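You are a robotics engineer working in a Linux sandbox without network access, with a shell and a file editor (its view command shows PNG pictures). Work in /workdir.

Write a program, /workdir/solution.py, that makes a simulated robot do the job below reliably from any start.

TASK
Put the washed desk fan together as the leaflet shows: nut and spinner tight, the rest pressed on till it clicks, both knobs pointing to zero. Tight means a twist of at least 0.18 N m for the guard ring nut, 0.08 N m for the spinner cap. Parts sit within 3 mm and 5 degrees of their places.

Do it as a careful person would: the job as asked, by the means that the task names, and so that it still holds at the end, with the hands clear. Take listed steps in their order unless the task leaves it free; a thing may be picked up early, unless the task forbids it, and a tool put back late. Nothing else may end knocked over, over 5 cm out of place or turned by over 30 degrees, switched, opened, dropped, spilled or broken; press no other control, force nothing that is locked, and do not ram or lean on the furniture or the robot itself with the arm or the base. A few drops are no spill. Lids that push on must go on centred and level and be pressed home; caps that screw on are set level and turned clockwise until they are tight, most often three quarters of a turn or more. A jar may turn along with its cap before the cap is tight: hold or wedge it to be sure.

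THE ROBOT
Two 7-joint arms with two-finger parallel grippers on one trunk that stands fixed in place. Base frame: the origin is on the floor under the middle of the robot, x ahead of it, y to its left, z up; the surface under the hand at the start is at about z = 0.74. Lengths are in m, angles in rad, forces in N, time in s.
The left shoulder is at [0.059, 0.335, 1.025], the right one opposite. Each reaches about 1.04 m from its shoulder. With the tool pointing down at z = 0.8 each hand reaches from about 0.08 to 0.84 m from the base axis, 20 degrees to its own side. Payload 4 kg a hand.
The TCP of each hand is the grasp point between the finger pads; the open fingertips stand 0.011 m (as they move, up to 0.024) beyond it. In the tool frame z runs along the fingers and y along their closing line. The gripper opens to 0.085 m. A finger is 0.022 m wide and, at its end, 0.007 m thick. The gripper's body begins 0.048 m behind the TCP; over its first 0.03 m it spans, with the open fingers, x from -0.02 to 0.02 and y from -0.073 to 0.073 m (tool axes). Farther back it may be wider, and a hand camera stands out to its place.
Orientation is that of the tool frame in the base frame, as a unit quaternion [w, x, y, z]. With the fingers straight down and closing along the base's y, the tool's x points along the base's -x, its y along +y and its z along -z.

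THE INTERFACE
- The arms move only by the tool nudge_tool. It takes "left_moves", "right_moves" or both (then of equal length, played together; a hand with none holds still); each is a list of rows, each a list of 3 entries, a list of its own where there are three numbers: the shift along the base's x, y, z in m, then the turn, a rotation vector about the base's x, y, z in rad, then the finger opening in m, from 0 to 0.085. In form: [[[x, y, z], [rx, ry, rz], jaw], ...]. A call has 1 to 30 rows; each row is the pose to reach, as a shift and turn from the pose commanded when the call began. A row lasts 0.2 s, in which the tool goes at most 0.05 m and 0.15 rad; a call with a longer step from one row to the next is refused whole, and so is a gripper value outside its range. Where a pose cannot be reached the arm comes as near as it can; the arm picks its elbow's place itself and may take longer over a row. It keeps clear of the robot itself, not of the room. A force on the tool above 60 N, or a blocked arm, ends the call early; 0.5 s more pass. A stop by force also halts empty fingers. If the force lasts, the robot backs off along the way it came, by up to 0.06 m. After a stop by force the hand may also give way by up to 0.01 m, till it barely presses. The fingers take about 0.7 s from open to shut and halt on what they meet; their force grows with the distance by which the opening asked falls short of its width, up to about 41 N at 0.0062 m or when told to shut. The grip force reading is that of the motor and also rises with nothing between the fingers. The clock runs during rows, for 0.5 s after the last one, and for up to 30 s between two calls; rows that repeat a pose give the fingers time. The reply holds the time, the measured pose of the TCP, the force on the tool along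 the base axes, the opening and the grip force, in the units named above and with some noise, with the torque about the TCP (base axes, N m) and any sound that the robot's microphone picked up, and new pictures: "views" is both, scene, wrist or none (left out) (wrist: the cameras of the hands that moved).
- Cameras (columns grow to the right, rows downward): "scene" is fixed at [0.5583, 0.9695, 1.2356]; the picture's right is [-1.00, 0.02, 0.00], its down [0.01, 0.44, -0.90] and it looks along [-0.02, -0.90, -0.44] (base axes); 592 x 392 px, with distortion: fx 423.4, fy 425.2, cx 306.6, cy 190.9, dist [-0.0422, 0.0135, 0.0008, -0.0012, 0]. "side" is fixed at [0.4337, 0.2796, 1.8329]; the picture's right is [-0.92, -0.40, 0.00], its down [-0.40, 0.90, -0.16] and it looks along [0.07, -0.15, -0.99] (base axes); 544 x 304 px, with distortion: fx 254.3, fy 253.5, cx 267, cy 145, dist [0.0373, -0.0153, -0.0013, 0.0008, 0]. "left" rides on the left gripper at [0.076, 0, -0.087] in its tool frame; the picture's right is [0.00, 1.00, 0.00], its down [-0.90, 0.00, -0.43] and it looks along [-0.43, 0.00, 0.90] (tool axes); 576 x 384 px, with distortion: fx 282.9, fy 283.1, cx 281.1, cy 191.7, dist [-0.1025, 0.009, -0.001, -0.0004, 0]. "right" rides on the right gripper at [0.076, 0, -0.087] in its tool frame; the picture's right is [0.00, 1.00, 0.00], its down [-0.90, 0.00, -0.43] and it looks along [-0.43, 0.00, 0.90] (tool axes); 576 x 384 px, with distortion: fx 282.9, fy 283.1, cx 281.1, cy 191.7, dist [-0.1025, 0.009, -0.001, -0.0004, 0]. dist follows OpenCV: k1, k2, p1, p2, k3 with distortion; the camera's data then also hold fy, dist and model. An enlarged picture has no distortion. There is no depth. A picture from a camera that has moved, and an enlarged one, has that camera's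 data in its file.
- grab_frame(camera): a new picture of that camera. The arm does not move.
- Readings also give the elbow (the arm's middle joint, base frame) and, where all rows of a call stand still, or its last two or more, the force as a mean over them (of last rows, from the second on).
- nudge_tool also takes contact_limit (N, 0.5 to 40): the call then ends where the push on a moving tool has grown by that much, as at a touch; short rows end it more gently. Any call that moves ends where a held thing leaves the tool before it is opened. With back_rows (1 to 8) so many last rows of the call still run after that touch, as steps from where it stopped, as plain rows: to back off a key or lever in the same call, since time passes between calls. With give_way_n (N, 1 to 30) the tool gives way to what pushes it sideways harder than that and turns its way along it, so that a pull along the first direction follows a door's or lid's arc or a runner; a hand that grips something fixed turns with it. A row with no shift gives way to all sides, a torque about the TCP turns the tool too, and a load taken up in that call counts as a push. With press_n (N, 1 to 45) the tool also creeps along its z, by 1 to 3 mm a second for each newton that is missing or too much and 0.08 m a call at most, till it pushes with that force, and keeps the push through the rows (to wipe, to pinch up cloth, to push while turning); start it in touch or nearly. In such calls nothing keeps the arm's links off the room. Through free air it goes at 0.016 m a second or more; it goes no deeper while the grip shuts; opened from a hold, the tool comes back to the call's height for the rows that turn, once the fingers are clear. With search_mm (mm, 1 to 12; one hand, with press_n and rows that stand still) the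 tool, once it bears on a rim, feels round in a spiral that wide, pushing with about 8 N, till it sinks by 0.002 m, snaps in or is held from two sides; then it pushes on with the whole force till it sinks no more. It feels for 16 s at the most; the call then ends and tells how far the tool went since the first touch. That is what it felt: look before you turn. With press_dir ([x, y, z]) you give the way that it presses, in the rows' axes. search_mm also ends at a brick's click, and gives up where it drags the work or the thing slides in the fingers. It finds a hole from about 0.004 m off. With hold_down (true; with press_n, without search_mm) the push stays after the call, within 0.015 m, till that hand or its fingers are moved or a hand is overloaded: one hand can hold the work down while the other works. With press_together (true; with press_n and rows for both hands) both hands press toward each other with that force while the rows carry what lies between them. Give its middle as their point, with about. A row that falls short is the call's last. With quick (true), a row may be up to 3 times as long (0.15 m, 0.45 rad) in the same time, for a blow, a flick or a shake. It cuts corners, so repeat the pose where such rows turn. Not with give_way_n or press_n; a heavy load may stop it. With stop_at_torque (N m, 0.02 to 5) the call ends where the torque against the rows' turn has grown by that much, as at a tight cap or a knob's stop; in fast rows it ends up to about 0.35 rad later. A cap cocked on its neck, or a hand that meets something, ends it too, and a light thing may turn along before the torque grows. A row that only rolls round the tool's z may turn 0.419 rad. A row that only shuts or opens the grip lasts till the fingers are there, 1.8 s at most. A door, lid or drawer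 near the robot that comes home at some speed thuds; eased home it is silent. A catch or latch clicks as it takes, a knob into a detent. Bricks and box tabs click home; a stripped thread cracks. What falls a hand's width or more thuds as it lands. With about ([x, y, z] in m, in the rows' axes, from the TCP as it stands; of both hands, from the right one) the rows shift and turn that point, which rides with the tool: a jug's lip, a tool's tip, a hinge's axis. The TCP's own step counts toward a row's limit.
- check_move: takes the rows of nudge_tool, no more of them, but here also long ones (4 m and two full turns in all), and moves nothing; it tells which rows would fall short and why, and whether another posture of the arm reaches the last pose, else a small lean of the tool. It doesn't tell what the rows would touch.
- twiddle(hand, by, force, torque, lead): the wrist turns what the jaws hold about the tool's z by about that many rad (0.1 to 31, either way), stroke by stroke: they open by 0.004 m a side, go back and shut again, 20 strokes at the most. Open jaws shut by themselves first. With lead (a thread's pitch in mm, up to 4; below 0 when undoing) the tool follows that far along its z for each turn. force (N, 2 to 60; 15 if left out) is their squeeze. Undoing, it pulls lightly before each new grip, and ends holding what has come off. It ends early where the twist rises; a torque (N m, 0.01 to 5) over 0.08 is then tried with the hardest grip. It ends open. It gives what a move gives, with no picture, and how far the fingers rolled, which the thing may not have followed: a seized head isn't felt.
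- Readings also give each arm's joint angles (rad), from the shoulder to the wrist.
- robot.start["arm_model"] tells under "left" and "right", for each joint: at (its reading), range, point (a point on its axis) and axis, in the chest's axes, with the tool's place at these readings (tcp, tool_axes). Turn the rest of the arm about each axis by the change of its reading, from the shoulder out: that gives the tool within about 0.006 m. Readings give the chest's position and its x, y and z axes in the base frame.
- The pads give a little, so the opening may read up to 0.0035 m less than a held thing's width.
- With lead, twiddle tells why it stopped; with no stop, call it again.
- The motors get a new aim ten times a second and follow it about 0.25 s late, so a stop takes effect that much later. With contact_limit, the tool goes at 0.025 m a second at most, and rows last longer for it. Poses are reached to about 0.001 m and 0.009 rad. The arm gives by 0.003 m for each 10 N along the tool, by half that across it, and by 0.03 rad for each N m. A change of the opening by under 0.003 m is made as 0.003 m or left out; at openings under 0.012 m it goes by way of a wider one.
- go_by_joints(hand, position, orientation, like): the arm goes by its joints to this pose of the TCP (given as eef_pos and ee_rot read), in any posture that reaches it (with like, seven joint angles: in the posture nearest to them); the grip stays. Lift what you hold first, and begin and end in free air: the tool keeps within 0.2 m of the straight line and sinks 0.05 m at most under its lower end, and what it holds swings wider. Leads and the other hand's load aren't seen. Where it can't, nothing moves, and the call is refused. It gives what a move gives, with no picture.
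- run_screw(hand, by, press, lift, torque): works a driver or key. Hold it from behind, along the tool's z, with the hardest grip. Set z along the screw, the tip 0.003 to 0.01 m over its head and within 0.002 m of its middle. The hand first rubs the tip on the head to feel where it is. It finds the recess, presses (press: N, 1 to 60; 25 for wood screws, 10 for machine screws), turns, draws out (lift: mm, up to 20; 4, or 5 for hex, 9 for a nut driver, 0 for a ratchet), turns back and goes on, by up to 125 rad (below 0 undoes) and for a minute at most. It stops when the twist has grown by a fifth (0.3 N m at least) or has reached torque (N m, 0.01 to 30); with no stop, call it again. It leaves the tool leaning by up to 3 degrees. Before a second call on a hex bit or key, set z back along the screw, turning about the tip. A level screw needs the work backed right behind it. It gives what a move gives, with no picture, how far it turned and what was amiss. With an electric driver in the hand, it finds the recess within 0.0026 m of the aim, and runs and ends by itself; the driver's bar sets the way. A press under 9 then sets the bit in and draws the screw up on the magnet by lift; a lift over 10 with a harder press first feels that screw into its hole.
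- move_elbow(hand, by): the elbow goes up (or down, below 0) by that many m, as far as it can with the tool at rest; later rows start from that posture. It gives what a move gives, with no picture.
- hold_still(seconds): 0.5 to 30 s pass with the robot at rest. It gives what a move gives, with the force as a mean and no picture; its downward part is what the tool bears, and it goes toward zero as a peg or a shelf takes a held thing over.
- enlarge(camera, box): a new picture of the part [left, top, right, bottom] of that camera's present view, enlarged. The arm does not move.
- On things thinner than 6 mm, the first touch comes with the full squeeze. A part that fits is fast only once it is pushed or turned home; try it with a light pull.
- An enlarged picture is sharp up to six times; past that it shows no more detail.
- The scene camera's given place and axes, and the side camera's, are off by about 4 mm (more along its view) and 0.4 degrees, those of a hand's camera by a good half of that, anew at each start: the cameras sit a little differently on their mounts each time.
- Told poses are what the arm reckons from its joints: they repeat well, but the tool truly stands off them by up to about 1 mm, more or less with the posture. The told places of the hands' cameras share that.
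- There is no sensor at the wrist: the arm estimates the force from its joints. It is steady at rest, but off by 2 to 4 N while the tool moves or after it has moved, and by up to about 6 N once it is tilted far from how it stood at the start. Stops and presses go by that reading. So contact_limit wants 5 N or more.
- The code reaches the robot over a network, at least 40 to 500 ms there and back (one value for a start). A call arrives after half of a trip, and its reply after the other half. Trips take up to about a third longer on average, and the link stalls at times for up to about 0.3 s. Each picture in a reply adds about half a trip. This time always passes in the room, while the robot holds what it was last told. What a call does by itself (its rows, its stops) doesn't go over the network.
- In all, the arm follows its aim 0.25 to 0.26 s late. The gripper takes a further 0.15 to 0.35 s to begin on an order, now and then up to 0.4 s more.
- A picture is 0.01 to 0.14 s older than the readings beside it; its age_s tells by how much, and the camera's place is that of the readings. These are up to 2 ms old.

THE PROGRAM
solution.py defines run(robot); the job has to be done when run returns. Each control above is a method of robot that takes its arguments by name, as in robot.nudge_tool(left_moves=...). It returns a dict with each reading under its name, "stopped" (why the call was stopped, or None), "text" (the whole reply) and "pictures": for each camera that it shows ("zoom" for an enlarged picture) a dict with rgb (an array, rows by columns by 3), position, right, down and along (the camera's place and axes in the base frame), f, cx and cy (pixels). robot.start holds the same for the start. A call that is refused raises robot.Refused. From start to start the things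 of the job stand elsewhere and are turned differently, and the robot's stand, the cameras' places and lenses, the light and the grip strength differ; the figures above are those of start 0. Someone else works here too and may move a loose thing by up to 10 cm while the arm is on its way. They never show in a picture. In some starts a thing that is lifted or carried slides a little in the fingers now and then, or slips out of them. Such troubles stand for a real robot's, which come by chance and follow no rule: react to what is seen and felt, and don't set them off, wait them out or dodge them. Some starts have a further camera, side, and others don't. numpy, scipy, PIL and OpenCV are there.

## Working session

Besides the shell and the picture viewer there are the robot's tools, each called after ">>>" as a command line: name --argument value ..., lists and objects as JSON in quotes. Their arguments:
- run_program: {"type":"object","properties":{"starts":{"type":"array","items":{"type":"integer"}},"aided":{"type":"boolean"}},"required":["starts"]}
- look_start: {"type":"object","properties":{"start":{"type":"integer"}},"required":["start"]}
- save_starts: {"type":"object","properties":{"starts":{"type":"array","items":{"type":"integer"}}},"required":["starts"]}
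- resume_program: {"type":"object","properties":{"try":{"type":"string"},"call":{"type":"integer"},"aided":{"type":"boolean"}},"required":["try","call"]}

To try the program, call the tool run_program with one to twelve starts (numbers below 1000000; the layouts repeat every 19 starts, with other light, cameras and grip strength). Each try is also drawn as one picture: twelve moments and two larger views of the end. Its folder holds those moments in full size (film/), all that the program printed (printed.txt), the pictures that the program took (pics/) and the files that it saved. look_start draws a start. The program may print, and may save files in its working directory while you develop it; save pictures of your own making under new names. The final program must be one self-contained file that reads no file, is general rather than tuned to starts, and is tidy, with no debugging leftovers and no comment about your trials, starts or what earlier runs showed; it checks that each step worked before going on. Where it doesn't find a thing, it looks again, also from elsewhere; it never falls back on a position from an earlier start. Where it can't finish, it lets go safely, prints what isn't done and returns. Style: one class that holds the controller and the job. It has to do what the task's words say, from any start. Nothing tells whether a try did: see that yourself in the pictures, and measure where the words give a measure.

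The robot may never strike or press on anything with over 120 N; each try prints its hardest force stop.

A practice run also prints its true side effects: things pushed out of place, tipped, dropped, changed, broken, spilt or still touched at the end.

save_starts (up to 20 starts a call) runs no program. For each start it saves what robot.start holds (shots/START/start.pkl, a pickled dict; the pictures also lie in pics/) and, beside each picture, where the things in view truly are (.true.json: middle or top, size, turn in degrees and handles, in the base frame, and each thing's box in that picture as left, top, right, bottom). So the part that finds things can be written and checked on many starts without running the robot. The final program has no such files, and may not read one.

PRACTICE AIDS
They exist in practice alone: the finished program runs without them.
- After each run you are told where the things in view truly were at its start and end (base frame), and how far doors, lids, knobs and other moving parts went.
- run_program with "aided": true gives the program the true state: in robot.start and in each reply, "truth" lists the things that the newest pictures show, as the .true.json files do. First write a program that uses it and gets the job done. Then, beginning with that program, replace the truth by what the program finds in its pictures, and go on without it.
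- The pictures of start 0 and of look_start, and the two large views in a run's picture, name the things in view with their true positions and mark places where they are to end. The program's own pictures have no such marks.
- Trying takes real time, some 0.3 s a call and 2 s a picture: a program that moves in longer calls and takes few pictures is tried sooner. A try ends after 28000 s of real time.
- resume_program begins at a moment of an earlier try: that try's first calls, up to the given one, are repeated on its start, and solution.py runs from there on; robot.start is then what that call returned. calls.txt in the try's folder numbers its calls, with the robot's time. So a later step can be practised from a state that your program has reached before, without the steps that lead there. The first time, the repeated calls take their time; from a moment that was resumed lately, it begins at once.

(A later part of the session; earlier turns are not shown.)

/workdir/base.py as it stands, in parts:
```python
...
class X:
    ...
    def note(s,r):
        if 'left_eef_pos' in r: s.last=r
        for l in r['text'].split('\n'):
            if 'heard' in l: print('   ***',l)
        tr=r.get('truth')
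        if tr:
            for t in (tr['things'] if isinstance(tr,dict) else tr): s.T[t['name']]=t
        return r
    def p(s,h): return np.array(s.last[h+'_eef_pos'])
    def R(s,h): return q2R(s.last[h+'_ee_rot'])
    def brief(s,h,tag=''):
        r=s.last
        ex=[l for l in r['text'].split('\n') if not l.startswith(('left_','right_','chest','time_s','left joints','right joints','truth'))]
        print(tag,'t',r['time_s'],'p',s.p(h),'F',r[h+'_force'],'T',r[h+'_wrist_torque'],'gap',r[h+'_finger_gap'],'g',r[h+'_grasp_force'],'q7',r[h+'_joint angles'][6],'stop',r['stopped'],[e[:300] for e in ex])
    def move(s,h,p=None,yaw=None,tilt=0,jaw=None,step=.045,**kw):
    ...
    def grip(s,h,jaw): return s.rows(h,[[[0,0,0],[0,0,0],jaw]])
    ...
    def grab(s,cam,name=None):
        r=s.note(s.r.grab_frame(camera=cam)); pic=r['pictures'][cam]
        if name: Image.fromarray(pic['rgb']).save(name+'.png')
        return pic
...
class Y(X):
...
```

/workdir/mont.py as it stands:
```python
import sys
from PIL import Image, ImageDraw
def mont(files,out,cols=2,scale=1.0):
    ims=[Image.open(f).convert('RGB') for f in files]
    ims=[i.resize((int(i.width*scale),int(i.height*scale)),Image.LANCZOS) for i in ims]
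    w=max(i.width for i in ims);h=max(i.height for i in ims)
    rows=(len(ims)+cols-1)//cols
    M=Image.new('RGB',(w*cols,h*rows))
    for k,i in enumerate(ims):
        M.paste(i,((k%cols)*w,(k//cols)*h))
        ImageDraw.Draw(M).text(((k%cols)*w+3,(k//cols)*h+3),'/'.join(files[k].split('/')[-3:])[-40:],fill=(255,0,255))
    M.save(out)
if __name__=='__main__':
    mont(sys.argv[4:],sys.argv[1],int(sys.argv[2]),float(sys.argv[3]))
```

```bash
cd /workdir/runs/009*; grep -v -e "'position'" -e '^left_' -e '^right_' -e '^chest' printed.txt | sed 's/stop None \[\]//' | cut -c1-230 | head -130; python3 ../../mont.py /tmp/m.png 4 .8 spin_held.png spin_hover.png spin_side.png front_held.png front_hover.png front_side.png front_side2.png hub_side.png hub_hover.png end_side.png
```

```text
   TRUE fan rotor {'centre': [0.57, 0.03, 0.906], 'yaw': -157.0, 'tilt': 0, 'foot_top_z': [0.892, 0.92]}
released t 428.3 p [0.5707 0.0303 0.9333] F [1.5, 0.3, -0.4] T [-0.1, 0.37, 0.15] gap 0.0464 g 0.2 q7 0.778 
SHORT 0.0185 t 429.3 p [0.5697 0.0294 0.9815] F [2.4, -0.6, -0.8] T [0.05, 0.38, 0.1] gap 0.0464 g 0.0 q7 0.806 
press 10 t 434.0 p [0.5702 0.03   0.9442] F [-0.5, -0.5, 9.3] T [0.01, 0.29, 0.07] gap 0.0124 g 0.5 q7 0.787 
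press 20 t 435.8 p [0.5701 0.03   0.9442] F [-1.0, -1.5, 19.5] T [-0.07, 0.4, 0.04] gap 0.0128 g 1.6 q7 0.785 
press 25 t 437.6 p [0.5702 0.03   0.9442] F [-1.7, -2.8, 24.5] T [-0.06, 0.53, 0.05] gap 0.0128 g 1.4 q7 0.785 
press 30 t 439.4 p [0.5705 0.03   0.9441] F [-3.7, -4.8, 30.0] T [-0.06, 0.71, 0.04] gap 0.0128 g 2.4 q7 0.787 
press 35 t 441.2 p [0.5703 0.03   0.9442] F [-3.3, -5.0, 35.1] T [-0.13, 0.81, 0.06] gap 0.0128 g 2.4 q7 0.785 
press 40 t 443.5 p [0.5705 0.0299 0.9441] F [-4.3, -5.3, 38.7] T [-0.13, 0.86, 0.06] gap 0.0128 g 3.5 q7 0.787 
press 45 t 445.3 p [0.5705 0.0299 0.9441] F [-5.4, -6.9, 45.3] T [-0.18, 0.94, 0.06] gap 0.0128 g 3.1 q7 0.787 
SHORT 0.0339 t 446.4 p [0.5686 0.0287 0.9661] F [0.7, 2.0, -0.3] T [-0.33, 0.12, 0.13] gap 0.0121 g 0.0 q7 0.798 
   TRUE fan rotor {'centre': [0.569, 0.029, 0.906], 'yaw': -158.0, 'tilt': 0, 'foot_top_z': [0.892, 0.92]}
gripped t 456.3 p [ 0.4175 -0.2959  0.7716] F [1.4, 0.3, 2.1] T [0.14, 0.26, -0.14] gap 0.0281 g 37.7 q7 1.066 
lifted t 459.1 p [ 0.4176 -0.2955  1.0005] F [-0.2, 1.6, -1.4] T [-0.13, 0.22, -0.04] gap 0.0281 g 38.1 q7 1.354 
bottom at shaft top 0.9571035616162016
 probe t 465.1 p [0.5701 0.0295 0.9585] F [0.9, 0.5, -1.1] T [0.02, 0.21, -0.05] gap 0.0281 g 38.5 q7 0.778 
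 probe t 466.5 p [0.5701 0.0294 0.9576] F [1.3, 0.7, -0.9] T [0.04, 0.27, -0.1] gap 0.0281 g 37.8 q7 0.777 
 probe t 467.9 p [0.57   0.0293 0.9551] F [1.4, 0.4, -0.2] T [0.09, 0.35, -0.09] gap 0.0281 g 38.2 q7 0.777 
 probe t 469.3 p [0.57   0.0296 0.9544] F [1.4, 0.6, 0.0] T [0.06, 0.33, 0.0] gap 0.0281 g 37.8 q7 0.775 
 probe t 470.7 p [0.5701 0.0294 0.953 ] F [0.8, 0.9, 0.1] T [-0.04, 0.21, 0.03] gap 0.0281 g 37.8 q7 0.775 
 probe t 472.2 p [0.5703 0.0295 0.9509] F [1.0, 0.3, 0.0] T [-0.04, 0.15, -0.02] gap 0.0281 g 38.6 q7 0.777 
 probe t 473.7 p [0.5703 0.0295 0.9509] F [1.2, 0.9, 1.8] T [-0.02, 0.15, -0.02] gap 0.0281 g 37.9 q7 0.777 
 probe t 475.1 p [0.5702 0.0294 0.9509] F [1.4, 1.0, 3.5] T [-0.02, 0.22, -0.03] gap 0.0281 g 37.9 q7 0.777 
 probe t 476.4 p [0.5702 0.0294 0.9508] F [0.4, 0.1, 5.8] T [-0.02, 0.17, -0.02] gap 0.0281 g 38.0 q7 0.775 
 probe t 477.8 p [0.5702 0.0294 0.9508] F [-0.5, -0.6, 8.4] T [-0.04, 0.14, -0.03] gap 0.0281 g 37.8 q7 0.775 
   TRUE spinner cap {'centre': [0.57, 0.03, 0.931], 'yaw': -94.0, 'tilt': 0, 'foot_top_z': [0.923, 0.939]}
twiddle t 500.6 p [0.5701 0.0298 0.9502] F [0.5, -0.5, 0.8] T [0.4, 0.05, -0.07] gap 0.0417 g 0.1 q7 -1.817 stop None ['fingers rolled: 6.004', 'strokes: 3']
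   TRUE spinner cap {'centre': [0.57, 0.03, 0.93], 'yaw': -79.0, 'tilt': 0, 'foot_top_z': [0.922, 0.938]}
   TRUE desk fan base {'centre': [0.54, 0.033, 0.835], 'yaw': -97.0, 'tilt': 0, 'foot_top_z': [0.74, 0.93]}
   TRUE fan rotor {'centre': [0.57, 0.03, 0.906], 'yaw': -158.0, 'tilt': 0, 'foot_top_z': [0.892, 0.92]}
twiddle t 533.0 p [0.5702 0.0294 0.9494] F [2.4, -0.7, 0.9] T [-0.01, 0.29, 0.21] gap 0.0417 g 0.1 q7 -1.538 stop None ['fingers rolled: 6.004', 'strokes: 3']
   TRUE spinner cap {'centre': [0.57, 0.03, 0.929], 'yaw': -63.0, 'tilt': 0, 'foot_top_z': [0.921, 0.937]}
   TRUE desk fan base {'centre': [0.54, 0.033, 0.835], 'yaw': -97.0, 'tilt': 0, 'foot_top_z': [0.74, 0.93]}
   TRUE fan rotor {'centre': [0.57, 0.03, 0.906], 'yaw': -158.0, 'tilt': 0, 'foot_top_z': [0.892, 0.92]}
twiddle t 565.6 p [0.57   0.0295 0.949 ] F [2.9, 0.0, 0.4] T [0.05, 0.5, 0.09] gap 0.0417 g 0.1 q7 -1.276 stop None ['fingers rolled: 6.004', 'strokes: 3']
   TRUE spinner cap {'centre': [0.57, 0.03, 0.928], 'yaw': -48.0, 'tilt': 0, 'foot_top_z': [0.92, 0.936]}
   TRUE desk fan base {'centre': [0.541, 0.033, 0.835], 'yaw': -97.0, 'tilt': 0, 'foot_top_z': [0.74, 0.93]}
   TRUE fan rotor {'centre': [0.57, 0.03, 0.906], 'yaw': -158.0, 'tilt': 0, 'foot_top_z': [0.892, 0.92]}
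twiddle t 580.2 p [0.5698 0.0295 0.9492] F [0.1, -0.2, -0.7] T [-0.07, 0.08, -0.06] gap 0.0417 g 0.0 q7 -1.018 stop the twist at the wrist rose to the torque asked for ['fingers rolled: 0.541', 'strokes: 2', 'stopped: the twist at
   TRUE spinner cap {'centre': [0.57, 0.03, 0.928], 'yaw': -92.0, 'tilt': 0, 'foot_top_z': [0.92, 0.936]}
   TRUE desk fan base {'centre': [0.541, 0.033, 0.835], 'yaw': -97.0, 'tilt': 0, 'foot_top_z': [0.74, 0.93]}
   TRUE fan rotor {'centre': [0.57, 0.03, 0.906], 'yaw': -158.0, 'tilt': 0, 'foot_top_z': [0.892, 0.92]}
gripped t 593.0 p [ 0.5904 -0.2682  0.8114] F [3.6, -0.3, 1.8] T [0.16, 0.53, 0.19] gap 0.0479 g 37.7 q7 1.246 
lifted t 595.6 p [ 0.5905 -0.2671  1.0002] F [0.6, -0.8, -1.8] T [0.0, 0.04, 0.22] gap 0.0479 g 37.4 q7 1.309 
   TRUE front fan guard {'centre': [0.59, -0.266, 0.96], 'yaw': -93.0, 'tilt': 0, 'foot_top_z': [0.932, 0.988]}
bottom at rim top 0.974138695308908
 probe t 602.5 p [0.5601 0.0172 0.9759] F [0.7, 1.7, -1.6] T [-0.04, 0.26, -0.01] gap 0.0479 g 37.3 q7 0.836 
 probe t 603.9 p [0.5606 0.0172 0.9751] F [0.9, 1.3, 1.4] T [-0.15, -0.04, -0.01] gap 0.0479 g 38.0 q7 0.833 
 probe t 605.3 p [0.5608 0.0182 0.9749] F [0.7, 2.4, 3.2] T [-0.16, -0.06, 0.01] gap 0.0479 g 38.0 q7 0.833 
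 probe t 606.7 p [0.5606 0.0182 0.9749] F [0.0, 1.8, 5.7] T [-0.16, -0.04, 0.0] gap 0.0479 g 37.8 q7 0.833 
 probe t 608.1 p [0.5605 0.0183 0.9748] F [-0.5, 1.4, 8.4] T [-0.19, 0.0, -0.01] gap 0.0479 g 37.9 q7 0.833 
 probe t 609.5 p [0.5599 0.0193 0.9742] F [-1.0, 1.9, 10.9] T [-0.02, 0.05, -0.11] gap 0.0479 g 37.9 q7 0.831 
   *** heard: snap
 probe t 610.9 p [0.5602 0.0222 0.9711] F [3.5, 7.4, 9.0] T [-0.01, 0.38, -0.01] gap 0.0479 g 37.8 q7 0.834 stop None ['heard: snap']
 probe t 612.3 p [0.5598 0.0222 0.9711] F [2.8, 6.9, 11.6] T [0.02, 0.35, 0.02] gap 0.0479 g 37.6 q7 0.834 
 probe t 613.7 p [0.56   0.022  0.9711] F [1.3, 5.3, 14.6] T [0.04, 0.42, 0.04] gap 0.0479 g 37.6 q7 0.834 
 probe t 615.1 p [0.5601 0.0219 0.9711] F [0.6, 4.9, 17.2] T [0.03, 0.48, 0.04] gap 0.0479 g 37.3 q7 0.836 
 probe t 616.5 p [0.5601 0.0219 0.9711] F [0.0, 4.5, 19.9] T [0.02, 0.5, 0.07] gap 0.0479 g 37.5 q7 0.836 
 probe t 617.9 p [0.56   0.0219 0.971 ] F [-0.5, 4.1, 22.4] T [0.03, 0.49, 0.07] gap 0.0479 g 37.7 q7 0.836 
   TRUE front fan guard {'centre': [0.56, 0.022, 0.931], 'yaw': -93.0, 'tilt': 4, 'foot_top_z': [0.898, 0.964]}
released t 619.9 p [0.5601 0.0219 0.971 ] F [1.7, 0.9, -0.1] T [-0.07, 0.33, -0.06] gap 0.06 g 0.0 q7 0.836 
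SHORT 0.0176 t 620.7 p [0.5602 0.0172 0.983 ] F [2.3, 1.2, -0.3] T [-0.09, 0.5, 0.07] gap 0.06 g 0.0 q7 0.838 
   TRUE front fan guard {'centre': [0.559, 0.023, 0.931], 'yaw': -93.0, 'tilt': 4, 'foot_top_z': [0.897, 0.965]}
STOP t 624.2 p [0.5612 0.0161 0.9838] F [2.0, 0.7, -0.2] T [-0.12, 0.31, 0.09] gap 0.0 g 30.7 q7 0.841 stop stopped in row 2 (right hand): the force on the tool changed by as much as was asked; the commanded pose now lies on the r
 t 624.2 p [0.5612 0.0161 0.9838] F [2.0, 0.7, -0.2] T [-0.12, 0.31, 0.09] gap 0.0 g 30.7 q7 0.841 stop stopped in row 2 (right hand): the force on the tool changed by as much as was asked; the commanded pose now lies on the row's
press 10 t 626.0 p [0.5614 0.0162 0.9836] F [-0.2, -1.9, 11.0] T [-0.34, 0.35, 0.06] gap 0.0 g 28.2 q7 0.838 
press 20 t 627.8 p [0.5617 0.0161 0.9836] F [-1.0, -2.3, 20.5] T [-0.46, 0.4, 0.19] gap 0.0 g 28.0 q7 0.834 
press 25 t 629.6 p [0.5614 0.0163 0.9835] F [-0.8, -3.6, 25.8] T [-0.55, 0.48, 0.16] gap 0.0 g 28.2 q7 0.833 
press 30 t 631.5 p [0.5617 0.0163 0.9835] F [-1.3, -4.3, 29.3] T [-0.55, 0.47, 0.14] gap 0.0 g 27.8 q7 0.833 
press 35 t 633.3 p [0.5615 0.0165 0.9835] F [-1.2, -3.8, 34.5] T [-0.56, 0.55, 0.16] gap 0.0 g 28.2 q7 0.831 
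press 40 t 635.1 p [0.5622 0.0162 0.9834] F [-2.1, -5.2, 39.7] T [-0.74, 0.51, 0.04] gap 0.0 g 27.8 q7 0.827 
press 45 t 636.9 p [0.5622 0.0162 0.9834] F [-2.0, -5.4, 44.8] T [-0.78, 0.52, 0.07] gap 0.0 g 28.0 q7 0.824 
SHORT 0.0354 t 637.7 p [0.5595 0.0177 0.9846] F [2.4, -0.3, -0.5] T [0.1, 0.45, 0.1] gap 0.0 g 30.5 q7 0.859 
   TRUE front fan guard {'centre': [0.559, 0.024, 0.931], 'yaw': -93.0, 'tilt': 4, 'foot_top_z': [0.897, 0.965]}
gripped t 650.9 p [0.4132 0.231  0.7745] F [0.0, 1.0, 1.4] T [-0.07, 0.03, -0.02] gap 0.0479 g 37.9 q7 0.906 
lifted t 653.5 p [0.4135 0.2307 0.9998] F [0.9, 0.2, 0.1] T [0.3, -0.05, -0.04] gap 0.0479 g 37.8 q7 1.171 
bottom at ring top 0.995638695308908
 probe t 659.5 p [0.5598 0.0183 0.996 ] F [0.6, 1.2, 1.7] T [-0.22, -0.08, 0.19] gap 0.0479 g 38.3 q7 0.836 
 probe t 660.9 p [0.5598 0.0183 0.994 ] F [0.3, 1.2, 0.4] T [-0.17, -0.08, 0.16] gap 0.0479 g 37.9 q7 0.834 
 probe t 662.3 p [0.56   0.0182 0.9917] F [0.2, 1.6, 1.2] T [-0.18, -0.08, 0.06] gap 0.0479 g 37.6 q7 0.834 
 probe t 663.7 p [0.56   0.0181 0.9908] F [0.4, 1.0, 3.9] T [-0.07, -0.06, 0.1] gap 0.0479 g 37.2 q7 0.834 
 probe t 665.1 p [0.5601 0.018  0.9908] F [0.2, 1.5, 6.1] T [-0.13, -0.08, 0.09] gap 0.0479 g 38.3 q7 0.834 
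 probe t 666.5 p [0.5605 0.018  0.9901] F [0.1, 1.8, 7.8] T [-0.09, -0.08, 0.15] gap 0.0479 g 38.2 q7 0.833 
 probe t 667.9 p [0.5606 0.0181 0.9896] F [0.2, 1.9, 9.1] T [-0.07, -0.23, 0.19] gap 0.0479 g 37.9 q7 0.831 
 probe t 669.3 p [0.5607 0.018  0.9896] F [-0.2, 2.0, 12.8] T [-0.01, -0.14, 0.18] gap 0.0479 g 37.9 q7 0.831 
   TRUE hub cover {'centre': [0.561, 0.018, 0.968], 'yaw': 87.0, 'tilt': 4, 'foot_top_z': [0.957, 0.979]}
released t 671.2 p [0.5607 0.0181 0.9895] F [0.0, 0.5, 1.2] T [0.04, -0.04, 0.11] gap 0.0604 g 0.0 q7 0.831 
STOP t 675.0 p [0.5603 0.0186 0.9959] F [0.7, 0.6, 1.3] T [-0.01, -0.13, -0.01] gap 0.0 g 30.9 q7 0.843 stop stopped in row 1 (left hand): the force on the tool changed by as much as was asked; the commanded pose now lies on the r
 t 675.0 p [0.5603 0.0186 0.9959] F [0.7, 0.6, 1.3] T [-0.01, -0.13, -0.01] gap 0.0 g 30.9 q7 0.843 stop stopped in row 1 (left hand): the force on the tool changed by as much as was asked; the commanded pose now lies on the row's
press 10 t 676.8 p [0.5602 0.0173 0.9948] F [-0.8, 1.4, 9.4] T [-0.14, 0.01, -0.01] gap 0.0 g 27.9 q7 0.84 
   *** heard: snap
press 20 t 678.5 p [0.5604 0.0176 0.9941] F [0.8, 2.5, 19.7] T [-0.14, 0.3, -0.04] gap 0.0 g 28.1 q7 0.838 stop None ['heard: snap']
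SHORT 0.0140 t 679.3 p [0.5581 0.0179 1.0061] F [0.9, 1.2, -0.1] T [0.07, 0.06, 0.14] gap 0.0 g 30.4 q7 0.846 
   TRUE hub cover {'centre': [0.559, 0.025, 0.961], 'yaw': 89.0, 'tilt': 4, 'foot_top_z': [0.95, 0.971]}
   TRUE front fan guard {'centre': [0.559, 0.024, 0.931], 'yaw': -93.0, 'tilt': 4, 'foot_top_z': [0.897, 0.965]}
```

View /tmp/m.png

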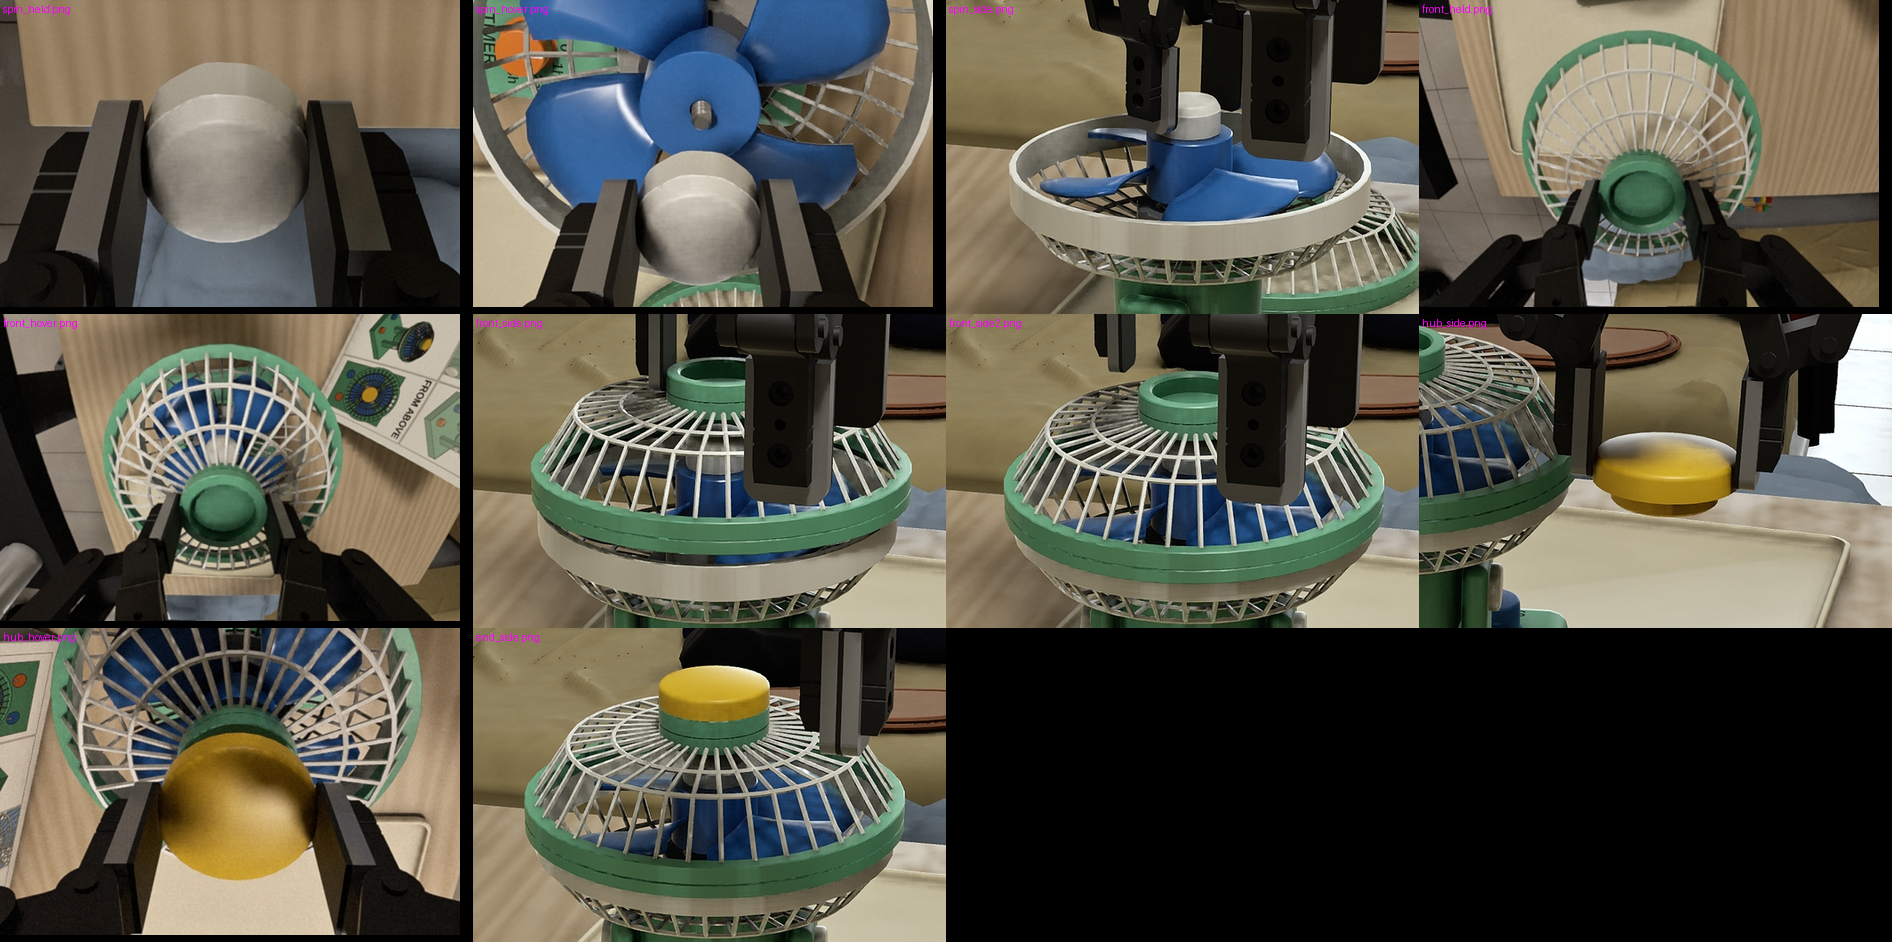

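```bash
cd /workdir; grep -n twiddle runs/009_start8/calls.txt | tail -4; cat > exp1.py <<'E'
def run(robot):
    x=Y(robot); h='left'; n='guard ring nut'
    def rel():
        x.grab('side'); return 'part',x.T[n]['yaw'],x.T[n]['foot_top_z'],'base',x.T['desk fan base']['yaw'],'rear',x.T['rear fan guard']['yaw']
    print(rel()); print(x.last['text'][-400:])
    x.move(h,None,x.yaw[h]+2.0); x.brief(h)
    x.grip(h,0); x.brief(h)
    for tq in (.05,.05,.1,.1,.15,.2,.25,.3,.4,.5,.7,1.0):
        rows=[[[0,0,0],[0,0,-.06*(k+1)],0] for k in range(30)]
        y0=x.R(h)
        r=x.rows(h,rows,press_n=15,stop_at_torque=tq); print('tq',tq,'turned',Rot.from_matrix(x.R(h)@y0.T).as_rotvec()[2].round(3),r['stopped'] and r['stopped'][:90],r[h+'_wrist_torque'],r[h+'_force'],r[h+'_finger_gap'],rel())
        x.grip(h,.06); x.rows(h,[[[0,0,0],[0,0,0],.06]]*2)
        a=-Rot.from_matrix(x.R(h)@y0.T).as_rotvec()[2]; m=int(abs(a)/.4)+1
        x.rows(h,[[[0,0,0],[0,0,a*(k+1)/m],.06] for k in range(m)]); print('    open',x.last[h+'_wrist_torque'],x.p(h),rel())
        x.grip(h,0)
E
cat base.py exp1.py > solution.py
```

```text
216:216 500.6 s twiddle
219:219 533.0 s twiddle
222:222 565.6 s twiddle
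225:225 580.2 s twiddle
```

>>> resume_program --try "008_start8" --call 126 --aided true

```text
start 8: the program ran to its end; ended at 450 s after 89 calls; force stops 0; side effects: dfan nut is still touched; picture: runs/010_start8/film.png
truly, at the start (base frame, m): desk fan base middle [0.541, 0.031, 0.835], turned -94.0 degrees; rear fan guard middle [0.558, 0.387, 0.762], turned 91.0 degrees; fan rotor middle [0.455, -0.18, 0.758], turned -163.0 degrees; speed knob middle [0.41, 0.406, 0.752], turned 47.0 degrees; timer knob middle [0.509, 0.278, 0.752], turned -85.0 degrees; guard ring nut middle [0.593, 0.243, 0.751], turned 11.0 degrees; spinner cap middle [0.418, -0.296, 0.752], turned -93.0 degrees; front fan guard middle [0.591, -0.267, 0.771], turned -93.0 degrees; hub cover middle [0.414, 0.231, 0.753], turned 87.0 degrees; fan drying tray middle [0.532, -0.232, 0.745], turned -93.0 degrees; fan drying tray middle [0.522, 0.33, 0.745], turned -90.0 degrees
truly, at the end (base frame, m): desk fan base middle [0.548, 0.034, 0.835], turned -98.0 degrees; rear fan guard middle [0.578, 0.029, 0.888], turned 173.0 degrees; fan rotor middle [0.455, -0.18, 0.758], turned -163.0 degrees; speed knob middle [0.49, 0.082, 0.78], turned -98.0 degrees; timer knob middle [0.479, 0.003, 0.779], turned -97.0 degrees; guard ring nut middle [0.577, 0.029, 0.88], turned 29.0 degrees; spinner cap middle [0.418, -0.296, 0.752], turned -93.0 degrees; front fan guard middle [0.591, -0.267, 0.771], turned -93.0 degrees; hub cover middle [0.414, 0.231, 0.753], turned 87.0 degrees; fan drying tray middle [0.532, -0.232, 0.745], turned -93.0 degrees; desk fan leaflet middle [0.867, 0.187, 0.873], turned -111.0 degrees; fan drying tray middle [0.522, 0.33,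 0.745], turned -90.0 degrees
'part', 130.0, [0.873, 0.887], 'base', -93.0, 'rear', 92.0)
    open [-0.01, -0.11, 0.07] [0.5738 0.027  0.8928] ('part', 130.0, [0.873, 0.887], 'base', -93.0, 'rear', 179.0)
tq 0.2 turned -0.33 stopped in row 7 (left hand): the torque grew by the amount asked; the commanded pose is n [0.44, -0.68, -0.04] [-2.1, 0.5, 1.0] 0.0456 ('part', 111.0, [0.873, 0.887], 'base', -93.0, 'rear', 179.0)
    open [-0.13, -0.02, -0.05] [0.5731 0.0254 0.8955] ('part', 111.0, [0.873, 0.887], 'base', -93.0, 'rear', 179.0)
tq 0.25 turned -0.082 stopped in row 3 (left hand): the torque grew by the amount asked; the commanded pose is n [-0.07, 0.25, -0.38] [2.0, 2.1, 2.0] 0.0456 ('part', 108.0, [0.873, 0.887], 'base', -93.0, 'rear', 179.0)
    open [0.13, -0.23, 0.07] [0.5732 0.0259 0.8948] ('part', 108.0, [0.873, 0.887], 'base', -93.0, 'rear', 179.0)
tq 0.3 turned -0.099 stopped in row 3 (left hand): the torque grew by the amount asked; the commanded pose is n [0.03, -0.23, -0.32] [1.1, 1.7, 1.0] 0.0461 ('part', 103.0, [0.873, 0.887], 'base', -93.0, 'rear', 179.0)
    open [0.1, -0.02, 0.05] [0.5736 0.0258 0.8951] ('part', 103.0, [0.873, 0.887], 'base', -93.0, 'rear', 179.0)
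tq 0.4 turned -0.116 stopped in row 3 (left hand): the torque grew by the amount asked; the commanded pose is n [0.25, -0.71, -0.1] [-0.9, 0.5, 1.5] 0.0461 ('part', 96.0, [0.873, 0.887], 'base', -92.0, 'rear', 179.0)
    open [-0.03, -0.07, 0.16] [0.5738 0.0256 0.896 ] ('part', 96.0, [0.873, 0.887], 'base', -92.0, 'rear', 179.0)
tq 0.5 turned -0.032 stopped in row 3 (left hand): the torque grew by the amount asked; the commanded pose is n [-0.23, 0.24, -0.05] [-0.2, 1.4, 0.7] 0.0452 ('part', 92.0, [0.873, 0.887], 'base', -92.0, 'rear', 179.0)
    open [-0.09, -0.14, 0.02] [0.5734 0.0252 0.8959] ('part', 93.0, [0.873, 0.887], 'base', -92.0, 'rear', 179.0)
tq 0.7 turned -0.059 stopped in row 3 (left hand): the torque grew by the amount asked; the commanded pose is n [-0.16, -0.43, 0.12] [0.8, 0.8, 0.6] 0.0449 ('part', 89.0, [0.873, 0.887], 'base', -92.0, 'rear', 180.0)
    open [-0.07, -0.14, -0.02] [0.574  0.0253 0.8965] ('part', 89.0, [0.873, 0.887], 'base', -92.0, 'rear', 180.0)
tq 1.0 turned -1.126 stopped in row 20 (left hand): the torque grew by the amount asked; the commanded pose is  [-0.25, -0.48, -0.16] [0.5, 2.4, 1.2] 0.0449 ('part', 28.0, [0.873, 0.887], 'base', -98.0, 'rear', 173.0)
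    open [-0.07, -0.43, 0.08] [0.5767 0.0257 0.8955] ('part', 29.0, [0.873, 0.887], 'base', -98.0, 'rear', 173.0)
```

```bash
cd /workdir/runs/010*; grep -v -e "'position'" -e '^left_' -e '^right_' -e '^chest' printed.txt | sed 's/stop None \[\]//' | cut -c1-330 | head -60
```

```text
('part', -56.0, [0.874, 0.888], 'base', -93.0, 'rear', 92.0)
t_ee_rot: [-0.003, 0.15, 0.989, 0.0]
 t 350.0 p [0.5716 0.0279 0.8984] F [0.2, 0.2, 0.0] T [0.01, -0.06, -0.06] gap 0.0668 g 0.0 q7 0.194 
 t 351.9 p [0.5717 0.0278 0.8988] F [0.3, 0.4, 0.3] T [0.02, -0.05, -0.05] gap 0.0452 g 38.0 q7 0.195 
tq 0.05 turned -0.048 stopped in row 3 (left hand): the torque grew by the amount asked; the commanded pose is n [-0.01, -0.23, 0.02] [-0.6, 0.8, 0.6] 0.0449 ('part', -59.0, [0.873, 0.888], 'base', -93.0, 'rear', 92.0)
    open [-0.17, -0.23, 0.06] [0.5716 0.0277 0.8987] ('part', -59.0, [0.874, 0.888], 'base', -93.0, 'rear', 92.0)
tq 0.05 turned -0.017 stopped in row 2 (left hand): the torque grew by the amount asked; the commanded pose is n [-0.11, -0.11, 0.05] [0.8, 1.6, 1.3] 0.0444 ('part', -60.0, [0.873, 0.888], 'base', -93.0, 'rear', 92.0)
    open [-0.12, -0.1, 0.14] [0.5716 0.0276 0.8991] ('part', -60.0, [0.873, 0.887], 'base', -93.0, 'rear', 92.0)
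tq 0.1 turned -0.996 stopped in row 18 (left hand): the torque grew by the amount asked; the commanded pose is  [0.1, -0.17, 0.09] [0.7, 1.2, 1.5] 0.0444 ('part', -117.0, [0.873, 0.887], 'base', -93.0, 'rear', 92.0)
    open [0.0, -0.11, -0.12] [0.5715 0.0277 0.8988] ('part', -117.0, [0.873, 0.887], 'base', -93.0, 'rear', 92.0)
tq 0.1 turned -0.183 stopped in row 5 (left hand): the torque grew by the amount asked; the commanded pose is n [0.05, 0.14, 0.05] [0.7, 1.3, 1.1] 0.0449 ('part', -128.0, [0.873, 0.887], 'base', -93.0, 'rear', 92.0)
    open [0.12, -0.1, 0.15] [0.5721 0.0281 0.8984] ('part', -128.0, [0.873, 0.887], 'base', -93.0, 'rear', 92.0)
tq 0.15 turned -1.794 None [0.08, 0.16, 0.05] [-5.8, 3.0, 16.9] 0.0456 ('part', 130.0, [0.873, 0.887], 'base', -93.0, 'rear', 92.0)
    open [-0.01, -0.11, 0.07] [0.5738 0.027  0.8928] ('part', 130.0, [0.873, 0.887], 'base', -93.0, 'rear', 179.0)
tq 0.2 turned -0.33 stopped in row 7 (left hand): the torque grew by the amount asked; the commanded pose is n [0.44, -0.68, -0.04] [-2.1, 0.5, 1.0] 0.0456 ('part', 111.0, [0.873, 0.887], 'base', -93.0, 'rear', 179.0)
    open [-0.13, -0.02, -0.05] [0.5731 0.0254 0.8955] ('part', 111.0, [0.873, 0.887], 'base', -93.0, 'rear', 179.0)
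tq 0.25 turned -0.082 stopped in row 3 (left hand): the torque grew by the amount asked; the commanded pose is n [-0.07, 0.25, -0.38] [2.0, 2.1, 2.0] 0.0456 ('part', 108.0, [0.873, 0.887], 'base', -93.0, 'rear', 179.0)
    open [0.13, -0.23, 0.07] [0.5732 0.0259 0.8948] ('part', 108.0, [0.873, 0.887], 'base', -93.0, 'rear', 179.0)
tq 0.3 turned -0.099 stopped in row 3 (left hand): the torque grew by the amount asked; the commanded pose is n [0.03, -0.23, -0.32] [1.1, 1.7, 1.0] 0.0461 ('part', 103.0, [0.873, 0.887], 'base', -93.0, 'rear', 179.0)
    open [0.1, -0.02, 0.05] [0.5736 0.0258 0.8951] ('part', 103.0, [0.873, 0.887], 'base', -93.0, 'rear', 179.0)
tq 0.4 turned -0.116 stopped in row 3 (left hand): the torque grew by the amount asked; the commanded pose is n [0.25, -0.71, -0.1] [-0.9, 0.5, 1.5] 0.0461 ('part', 96.0, [0.873, 0.887], 'base', -92.0, 'rear', 179.0)
    open [-0.03, -0.07, 0.16] [0.5738 0.0256 0.896 ] ('part', 96.0, [0.873, 0.887], 'base', -92.0, 'rear', 179.0)
tq 0.5 turned -0.032 stopped in row 3 (left hand): the torque grew by the amount asked; the commanded pose is n [-0.23, 0.24, -0.05] [-0.2, 1.4, 0.7] 0.0452 ('part', 92.0, [0.873, 0.887], 'base', -92.0, 'rear', 179.0)
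    open [-0.09, -0.14, 0.02] [0.5734 0.0252 0.8959] ('part', 93.0, [0.873, 0.887], 'base', -92.0, 'rear', 179.0)
tq 0.7 turned -0.059 stopped in row 3 (left hand): the torque grew by the amount asked; the commanded pose is n [-0.16, -0.43, 0.12] [0.8, 0.8, 0.6] 0.0449 ('part', 89.0, [0.873, 0.887], 'base', -92.0, 'rear', 180.0)
    open [-0.07, -0.14, -0.02] [0.574  0.0253 0.8965] ('part', 89.0, [0.873, 0.887], 'base', -92.0, 'rear', 180.0)
tq 1.0 turned -1.126 stopped in row 20 (left hand): the torque grew by the amount asked; the commanded pose is  [-0.25, -0.48, -0.16] [0.5, 2.4, 1.2] 0.0449 ('part', 28.0, [0.873, 0.887], 'base', -98.0, 'rear', 173.0)
    open [-0.07, -0.43, 0.08] [0.5767 0.0257 0.8955] ('part', 29.0, [0.873, 0.887], 'base', -98.0, 'rear', 173.0)
```

```bash
cd /workdir; cat > exp1.py <<'E'
def run(robot):
    x=Y(robot); h='right'; n='spinner cap'
    def rel():
        x.grab('scene'); return 'part',x.T[n]['yaw'],x.T[n]['foot_top_z'],'base',x.T['desk fan base']['yaw'],'rotor',x.T['fan rotor']['yaw']
    print(rel())
    r=x.note(robot.twiddle(hand=h,by=-1.5,force=40,lead=-1.0)); x.brief(h,'undo'); print(rel())
    for tq in (.04,.06,.08,.1,.12,.14,.17,.2,.25,.3,.35,.45):
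        r=x.note(robot.twiddle(hand=h,by=1.6,force=15,torque=tq,lead=1.0)); print('tq',tq,r['fingers rolled'],r['stopped'],rel())
    x.jaw[h]=.042
    x.grip(h,0)
    for k in range(8):
        r=x.rows(h,[[[0,0,0],[0,0,-.05*(k+1)],0] for k in range(5)],press_n=12); print(r[h+'_wrist_torque'],x.p(h),r[h+'_joint angles'][6],rel())
E
cat base.py exp1.py > solution.py
```

```text
(no output)
```

>>> resume_program --try "009_start8" --call 225 --aided true

```text
start 8: the program ran to its end; ended at 779 s after 46 calls; force stops 0; side effects: dfan spinner is still touched; picture: runs/011_start8/film.png
truly, at the start (base frame, m): desk fan base middle [0.541, 0.031, 0.835], turned -94.0 degrees; rear fan guard middle [0.558, 0.387, 0.762], turned 91.0 degrees; fan rotor middle [0.455, -0.18, 0.758], turned -163.0 degrees; speed knob middle [0.41, 0.406, 0.752], turned 47.0 degrees; timer knob middle [0.509, 0.278, 0.752], turned -85.0 degrees; guard ring nut middle [0.593, 0.243, 0.751], turned 11.0 degrees; spinner cap middle [0.418, -0.296, 0.752], turned -93.0 degrees; front fan guard middle [0.591, -0.267, 0.771], turned -93.0 degrees; hub cover middle [0.414, 0.231, 0.753], turned 87.0 degrees; fan drying tray middle [0.532, -0.232, 0.745], turned -93.0 degrees; fan drying tray middle [0.522, 0.33, 0.745], turned -90.0 degrees
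truly, at the end (base frame, m): desk fan base middle [0.567, 0.062, 0.835], turned -178.0 degrees; rear fan guard middle [0.568, 0.032, 0.888], turned 7.0 degrees; fan rotor middle [0.568, 0.032, 0.906], turned 123.0 degrees; speed knob middle [0.605, 0.128, 0.78], turned -165.0 degrees; timer knob middle [0.524, 0.124, 0.779], turned -177.0 degrees; guard ring nut middle [0.568, 0.032, 0.88], turned 14.0 degrees; spinner cap middle [0.568, 0.032, 0.928], turned -175.0 degrees; front fan guard middle [0.591, -0.267, 0.771], turned -93.0 degrees; hub cover middle [0.414, 0.231, 0.753], turned 87.0 degrees; fan drying tray middle [0.522, 0.33, 0.745], turned -90.0 degrees; fan drying tray middle [0.532, -0.232, 0.745], turned -93.0 degrees; desk fan leaflet middle [0.867, 0.187, 0.873], turned -111.0 degrees; green toddler t-shirt middle [0.55, 0.619, 0.762], its own corners (two of the hem, then the upper outer ends) [[0.595, 0.563, 0.756], [0.564, 0.566, 0.741], [0.579, 0.623, 0.741], [0.446, 0.566, 0.741]], the middle of its top edge [0.534, 0.654, 0.744], 23% lying open
21, 0.937], 'base', -97.0, 'rotor', -158.0)
tq 0.04 1.1 the twist at the wrist rose to the torque asked for ('part', -78.0, [0.92, 0.936], 'base', -97.0, 'rotor', -158.0)
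tq 0.06 0.0 the twist at the wrist rose to the torque asked for ('part', -80.0, [0.92, 0.936], 'base', -97.0, 'rotor', -158.0)
tq 0.08 0.035 the twist at the wrist rose to the torque asked for ('part', -84.0, [0.92, 0.936], 'base', -97.0, 'rotor', -158.0)
tq 0.1 0.017 the twist at the wrist rose to the torque asked for ('part', -87.0, [0.92, 0.936], 'base', -97.0, 'rotor', -158.0)
tq 0.12 0.035 the twist at the wrist rose to the torque asked for ('part', -90.0, [0.92, 0.936], 'base', -97.0, 'rotor', -158.0)
tq 0.14 0.035 the twist at the wrist rose to the torque asked for ('part', -92.0, [0.92, 0.936], 'base', -97.0, 'rotor', -158.0)
tq 0.17 0.035 the twist at the wrist rose to the torque asked for ('part', -96.0, [0.92, 0.936], 'base', -100.0, 'rotor', -161.0)
tq 0.2 0.035 the twist at the wrist rose to the torque asked for ('part', -101.0, [0.92, 0.936], 'base', -106.0, 'rotor', -166.0)
tq 0.25 0.035 the twist at the wrist rose to the torque asked for ('part', -107.0, [0.92, 0.936], 'base', -114.0, 'rotor', -174.0)
tq 0.3 0.035 the twist at the wrist rose to the torque asked for ('part', -115.0, [0.92, 0.936], 'base', -123.0, 'rotor', 177.0)
tq 0.35 0.14 the twist at the wrist rose to the torque asked for ('part', -126.0, [0.92, 0.936], 'base', -132.0, 'rotor', 168.0)
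tq 0.45 1.379 the twist at the wrist rose to the torque asked for ('part', -173.0, [0.92, 0.936], 'base', -178.0, 'rotor', 123.0)
[0.01, 0.18, 0.38] [0.5679 0.0321 0.9491] -2.655 ('part', -175.0, [0.92, 0.936], 'base', -178.0, 'rotor', 123.0)
[-0.24, 0.23, 0.32] [0.5687 0.0326 0.9477] -2.901 ('part', -175.0, [0.92, 0.936], 'base', -178.0, 'rotor', 123.0)
[0.13, 0.37, 0.65] [0.569  0.0325 0.9464] -3.067 ('part', -175.0, [0.92, 0.936], 'base', -178.0, 'rotor', 123.0)
[0.08, 0.27, 0.46] [0.5684 0.0319 0.9453] -3.068 ('part', -175.0, [0.92, 0.936], 'base', -178.0, 'rotor', 123.0)
[-0.08, 0.32, 0.31] [0.5682 0.0319 0.9452] -3.067 ('part', -175.0, [0.92, 0.936], 'base', -178.0, 'rotor', 123.0)
[-0.25, 0.27, 0.26] [0.5681 0.032  0.9452] -3.058 ('part', -175.0, [0.92, 0.936], 'base', -178.0, 'rotor', 123.0)
[-0.19, 0.26, 0.25] [0.5681 0.032  0.9452] -3.058 ('part', -175.0, [0.92, 0.936], 'base', -178.0, 'rotor', 123.0)
[-0.33, 0.19, 0.19] [0.568  0.032  0.9452] -3.06 ('part', -175.0, [0.92, 0.936], 'base', -178.0, 'rotor', 123.0)
```

```bash
cd /workdir/runs/011*; grep -v -e "'position'" -e '^left_' -e '^right_' -e '^chest' printed.txt | sed 's/stop None \[\]//' | cut -c1-330 | head -60
```

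```text
('part', -92.0, [0.92, 0.936], 'base', -97.0, 'rotor', -158.0)
undo t 597.1 p [0.5699 0.0291 0.9496] F [0.9, 0.6, -0.4] T [-0.08, 0.08, 0.13] gap 0.0405 g 0.2 q7 0.335 stop None ['fingers rolled: -1.501', 'strokes: 3']
('part', -7.0, [0.921, 0.937], 'base', -97.0, 'rotor', -158.0)
tq 0.04 1.1 the twist at the wrist rose to the torque asked for ('part', -78.0, [0.92, 0.936], 'base', -97.0, 'rotor', -158.0)
tq 0.06 0.0 the twist at the wrist rose to the torque asked for ('part', -80.0, [0.92, 0.936], 'base', -97.0, 'rotor', -158.0)
tq 0.08 0.035 the twist at the wrist rose to the torque asked for ('part', -84.0, [0.92, 0.936], 'base', -97.0, 'rotor', -158.0)
tq 0.1 0.017 the twist at the wrist rose to the torque asked for ('part', -87.0, [0.92, 0.936], 'base', -97.0, 'rotor', -158.0)
tq 0.12 0.035 the twist at the wrist rose to the torque asked for ('part', -90.0, [0.92, 0.936], 'base', -97.0, 'rotor', -158.0)
tq 0.14 0.035 the twist at the wrist rose to the torque asked for ('part', -92.0, [0.92, 0.936], 'base', -97.0, 'rotor', -158.0)
tq 0.17 0.035 the twist at the wrist rose to the torque asked for ('part', -96.0, [0.92, 0.936], 'base', -100.0, 'rotor', -161.0)
tq 0.2 0.035 the twist at the wrist rose to the torque asked for ('part', -101.0, [0.92, 0.936], 'base', -106.0, 'rotor', -166.0)
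tq 0.25 0.035 the twist at the wrist rose to the torque asked for ('part', -107.0, [0.92, 0.936], 'base', -114.0, 'rotor', -174.0)
tq 0.3 0.035 the twist at the wrist rose to the torque asked for ('part', -115.0, [0.92, 0.936], 'base', -123.0, 'rotor', 177.0)
tq 0.35 0.14 the twist at the wrist rose to the torque asked for ('part', -126.0, [0.92, 0.936], 'base', -132.0, 'rotor', 168.0)
tq 0.45 1.379 the twist at the wrist rose to the torque asked for ('part', -173.0, [0.92, 0.936], 'base', -178.0, 'rotor', 123.0)
[0.01, 0.18, 0.38] [0.5679 0.0321 0.9491] -2.655 ('part', -175.0, [0.92, 0.936], 'base', -178.0, 'rotor', 123.0)
[-0.24, 0.23, 0.32] [0.5687 0.0326 0.9477] -2.901 ('part', -175.0, [0.92, 0.936], 'base', -178.0, 'rotor', 123.0)
[0.13, 0.37, 0.65] [0.569  0.0325 0.9464] -3.067 ('part', -175.0, [0.92, 0.936], 'base', -178.0, 'rotor', 123.0)
[0.08, 0.27, 0.46] [0.5684 0.0319 0.9453] -3.068 ('part', -175.0, [0.92, 0.936], 'base', -178.0, 'rotor', 123.0)
[-0.08, 0.32, 0.31] [0.5682 0.0319 0.9452] -3.067 ('part', -175.0, [0.92, 0.936], 'base', -178.0, 'rotor', 123.0)
[-0.25, 0.27, 0.26] [0.5681 0.032  0.9452] -3.058 ('part', -175.0, [0.92, 0.936], 'base', -178.0, 'rotor', 123.0)
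[-0.19, 0.26, 0.25] [0.5681 0.032  0.9452] -3.058 ('part', -175.0, [0.92, 0.936], 'base', -178.0, 'rotor', 123.0)
[-0.33, 0.19, 0.19] [0.568  0.032  0.9452] -3.06 ('part', -175.0, [0.92, 0.936], 'base', -178.0, 'rotor', 123.0)
```

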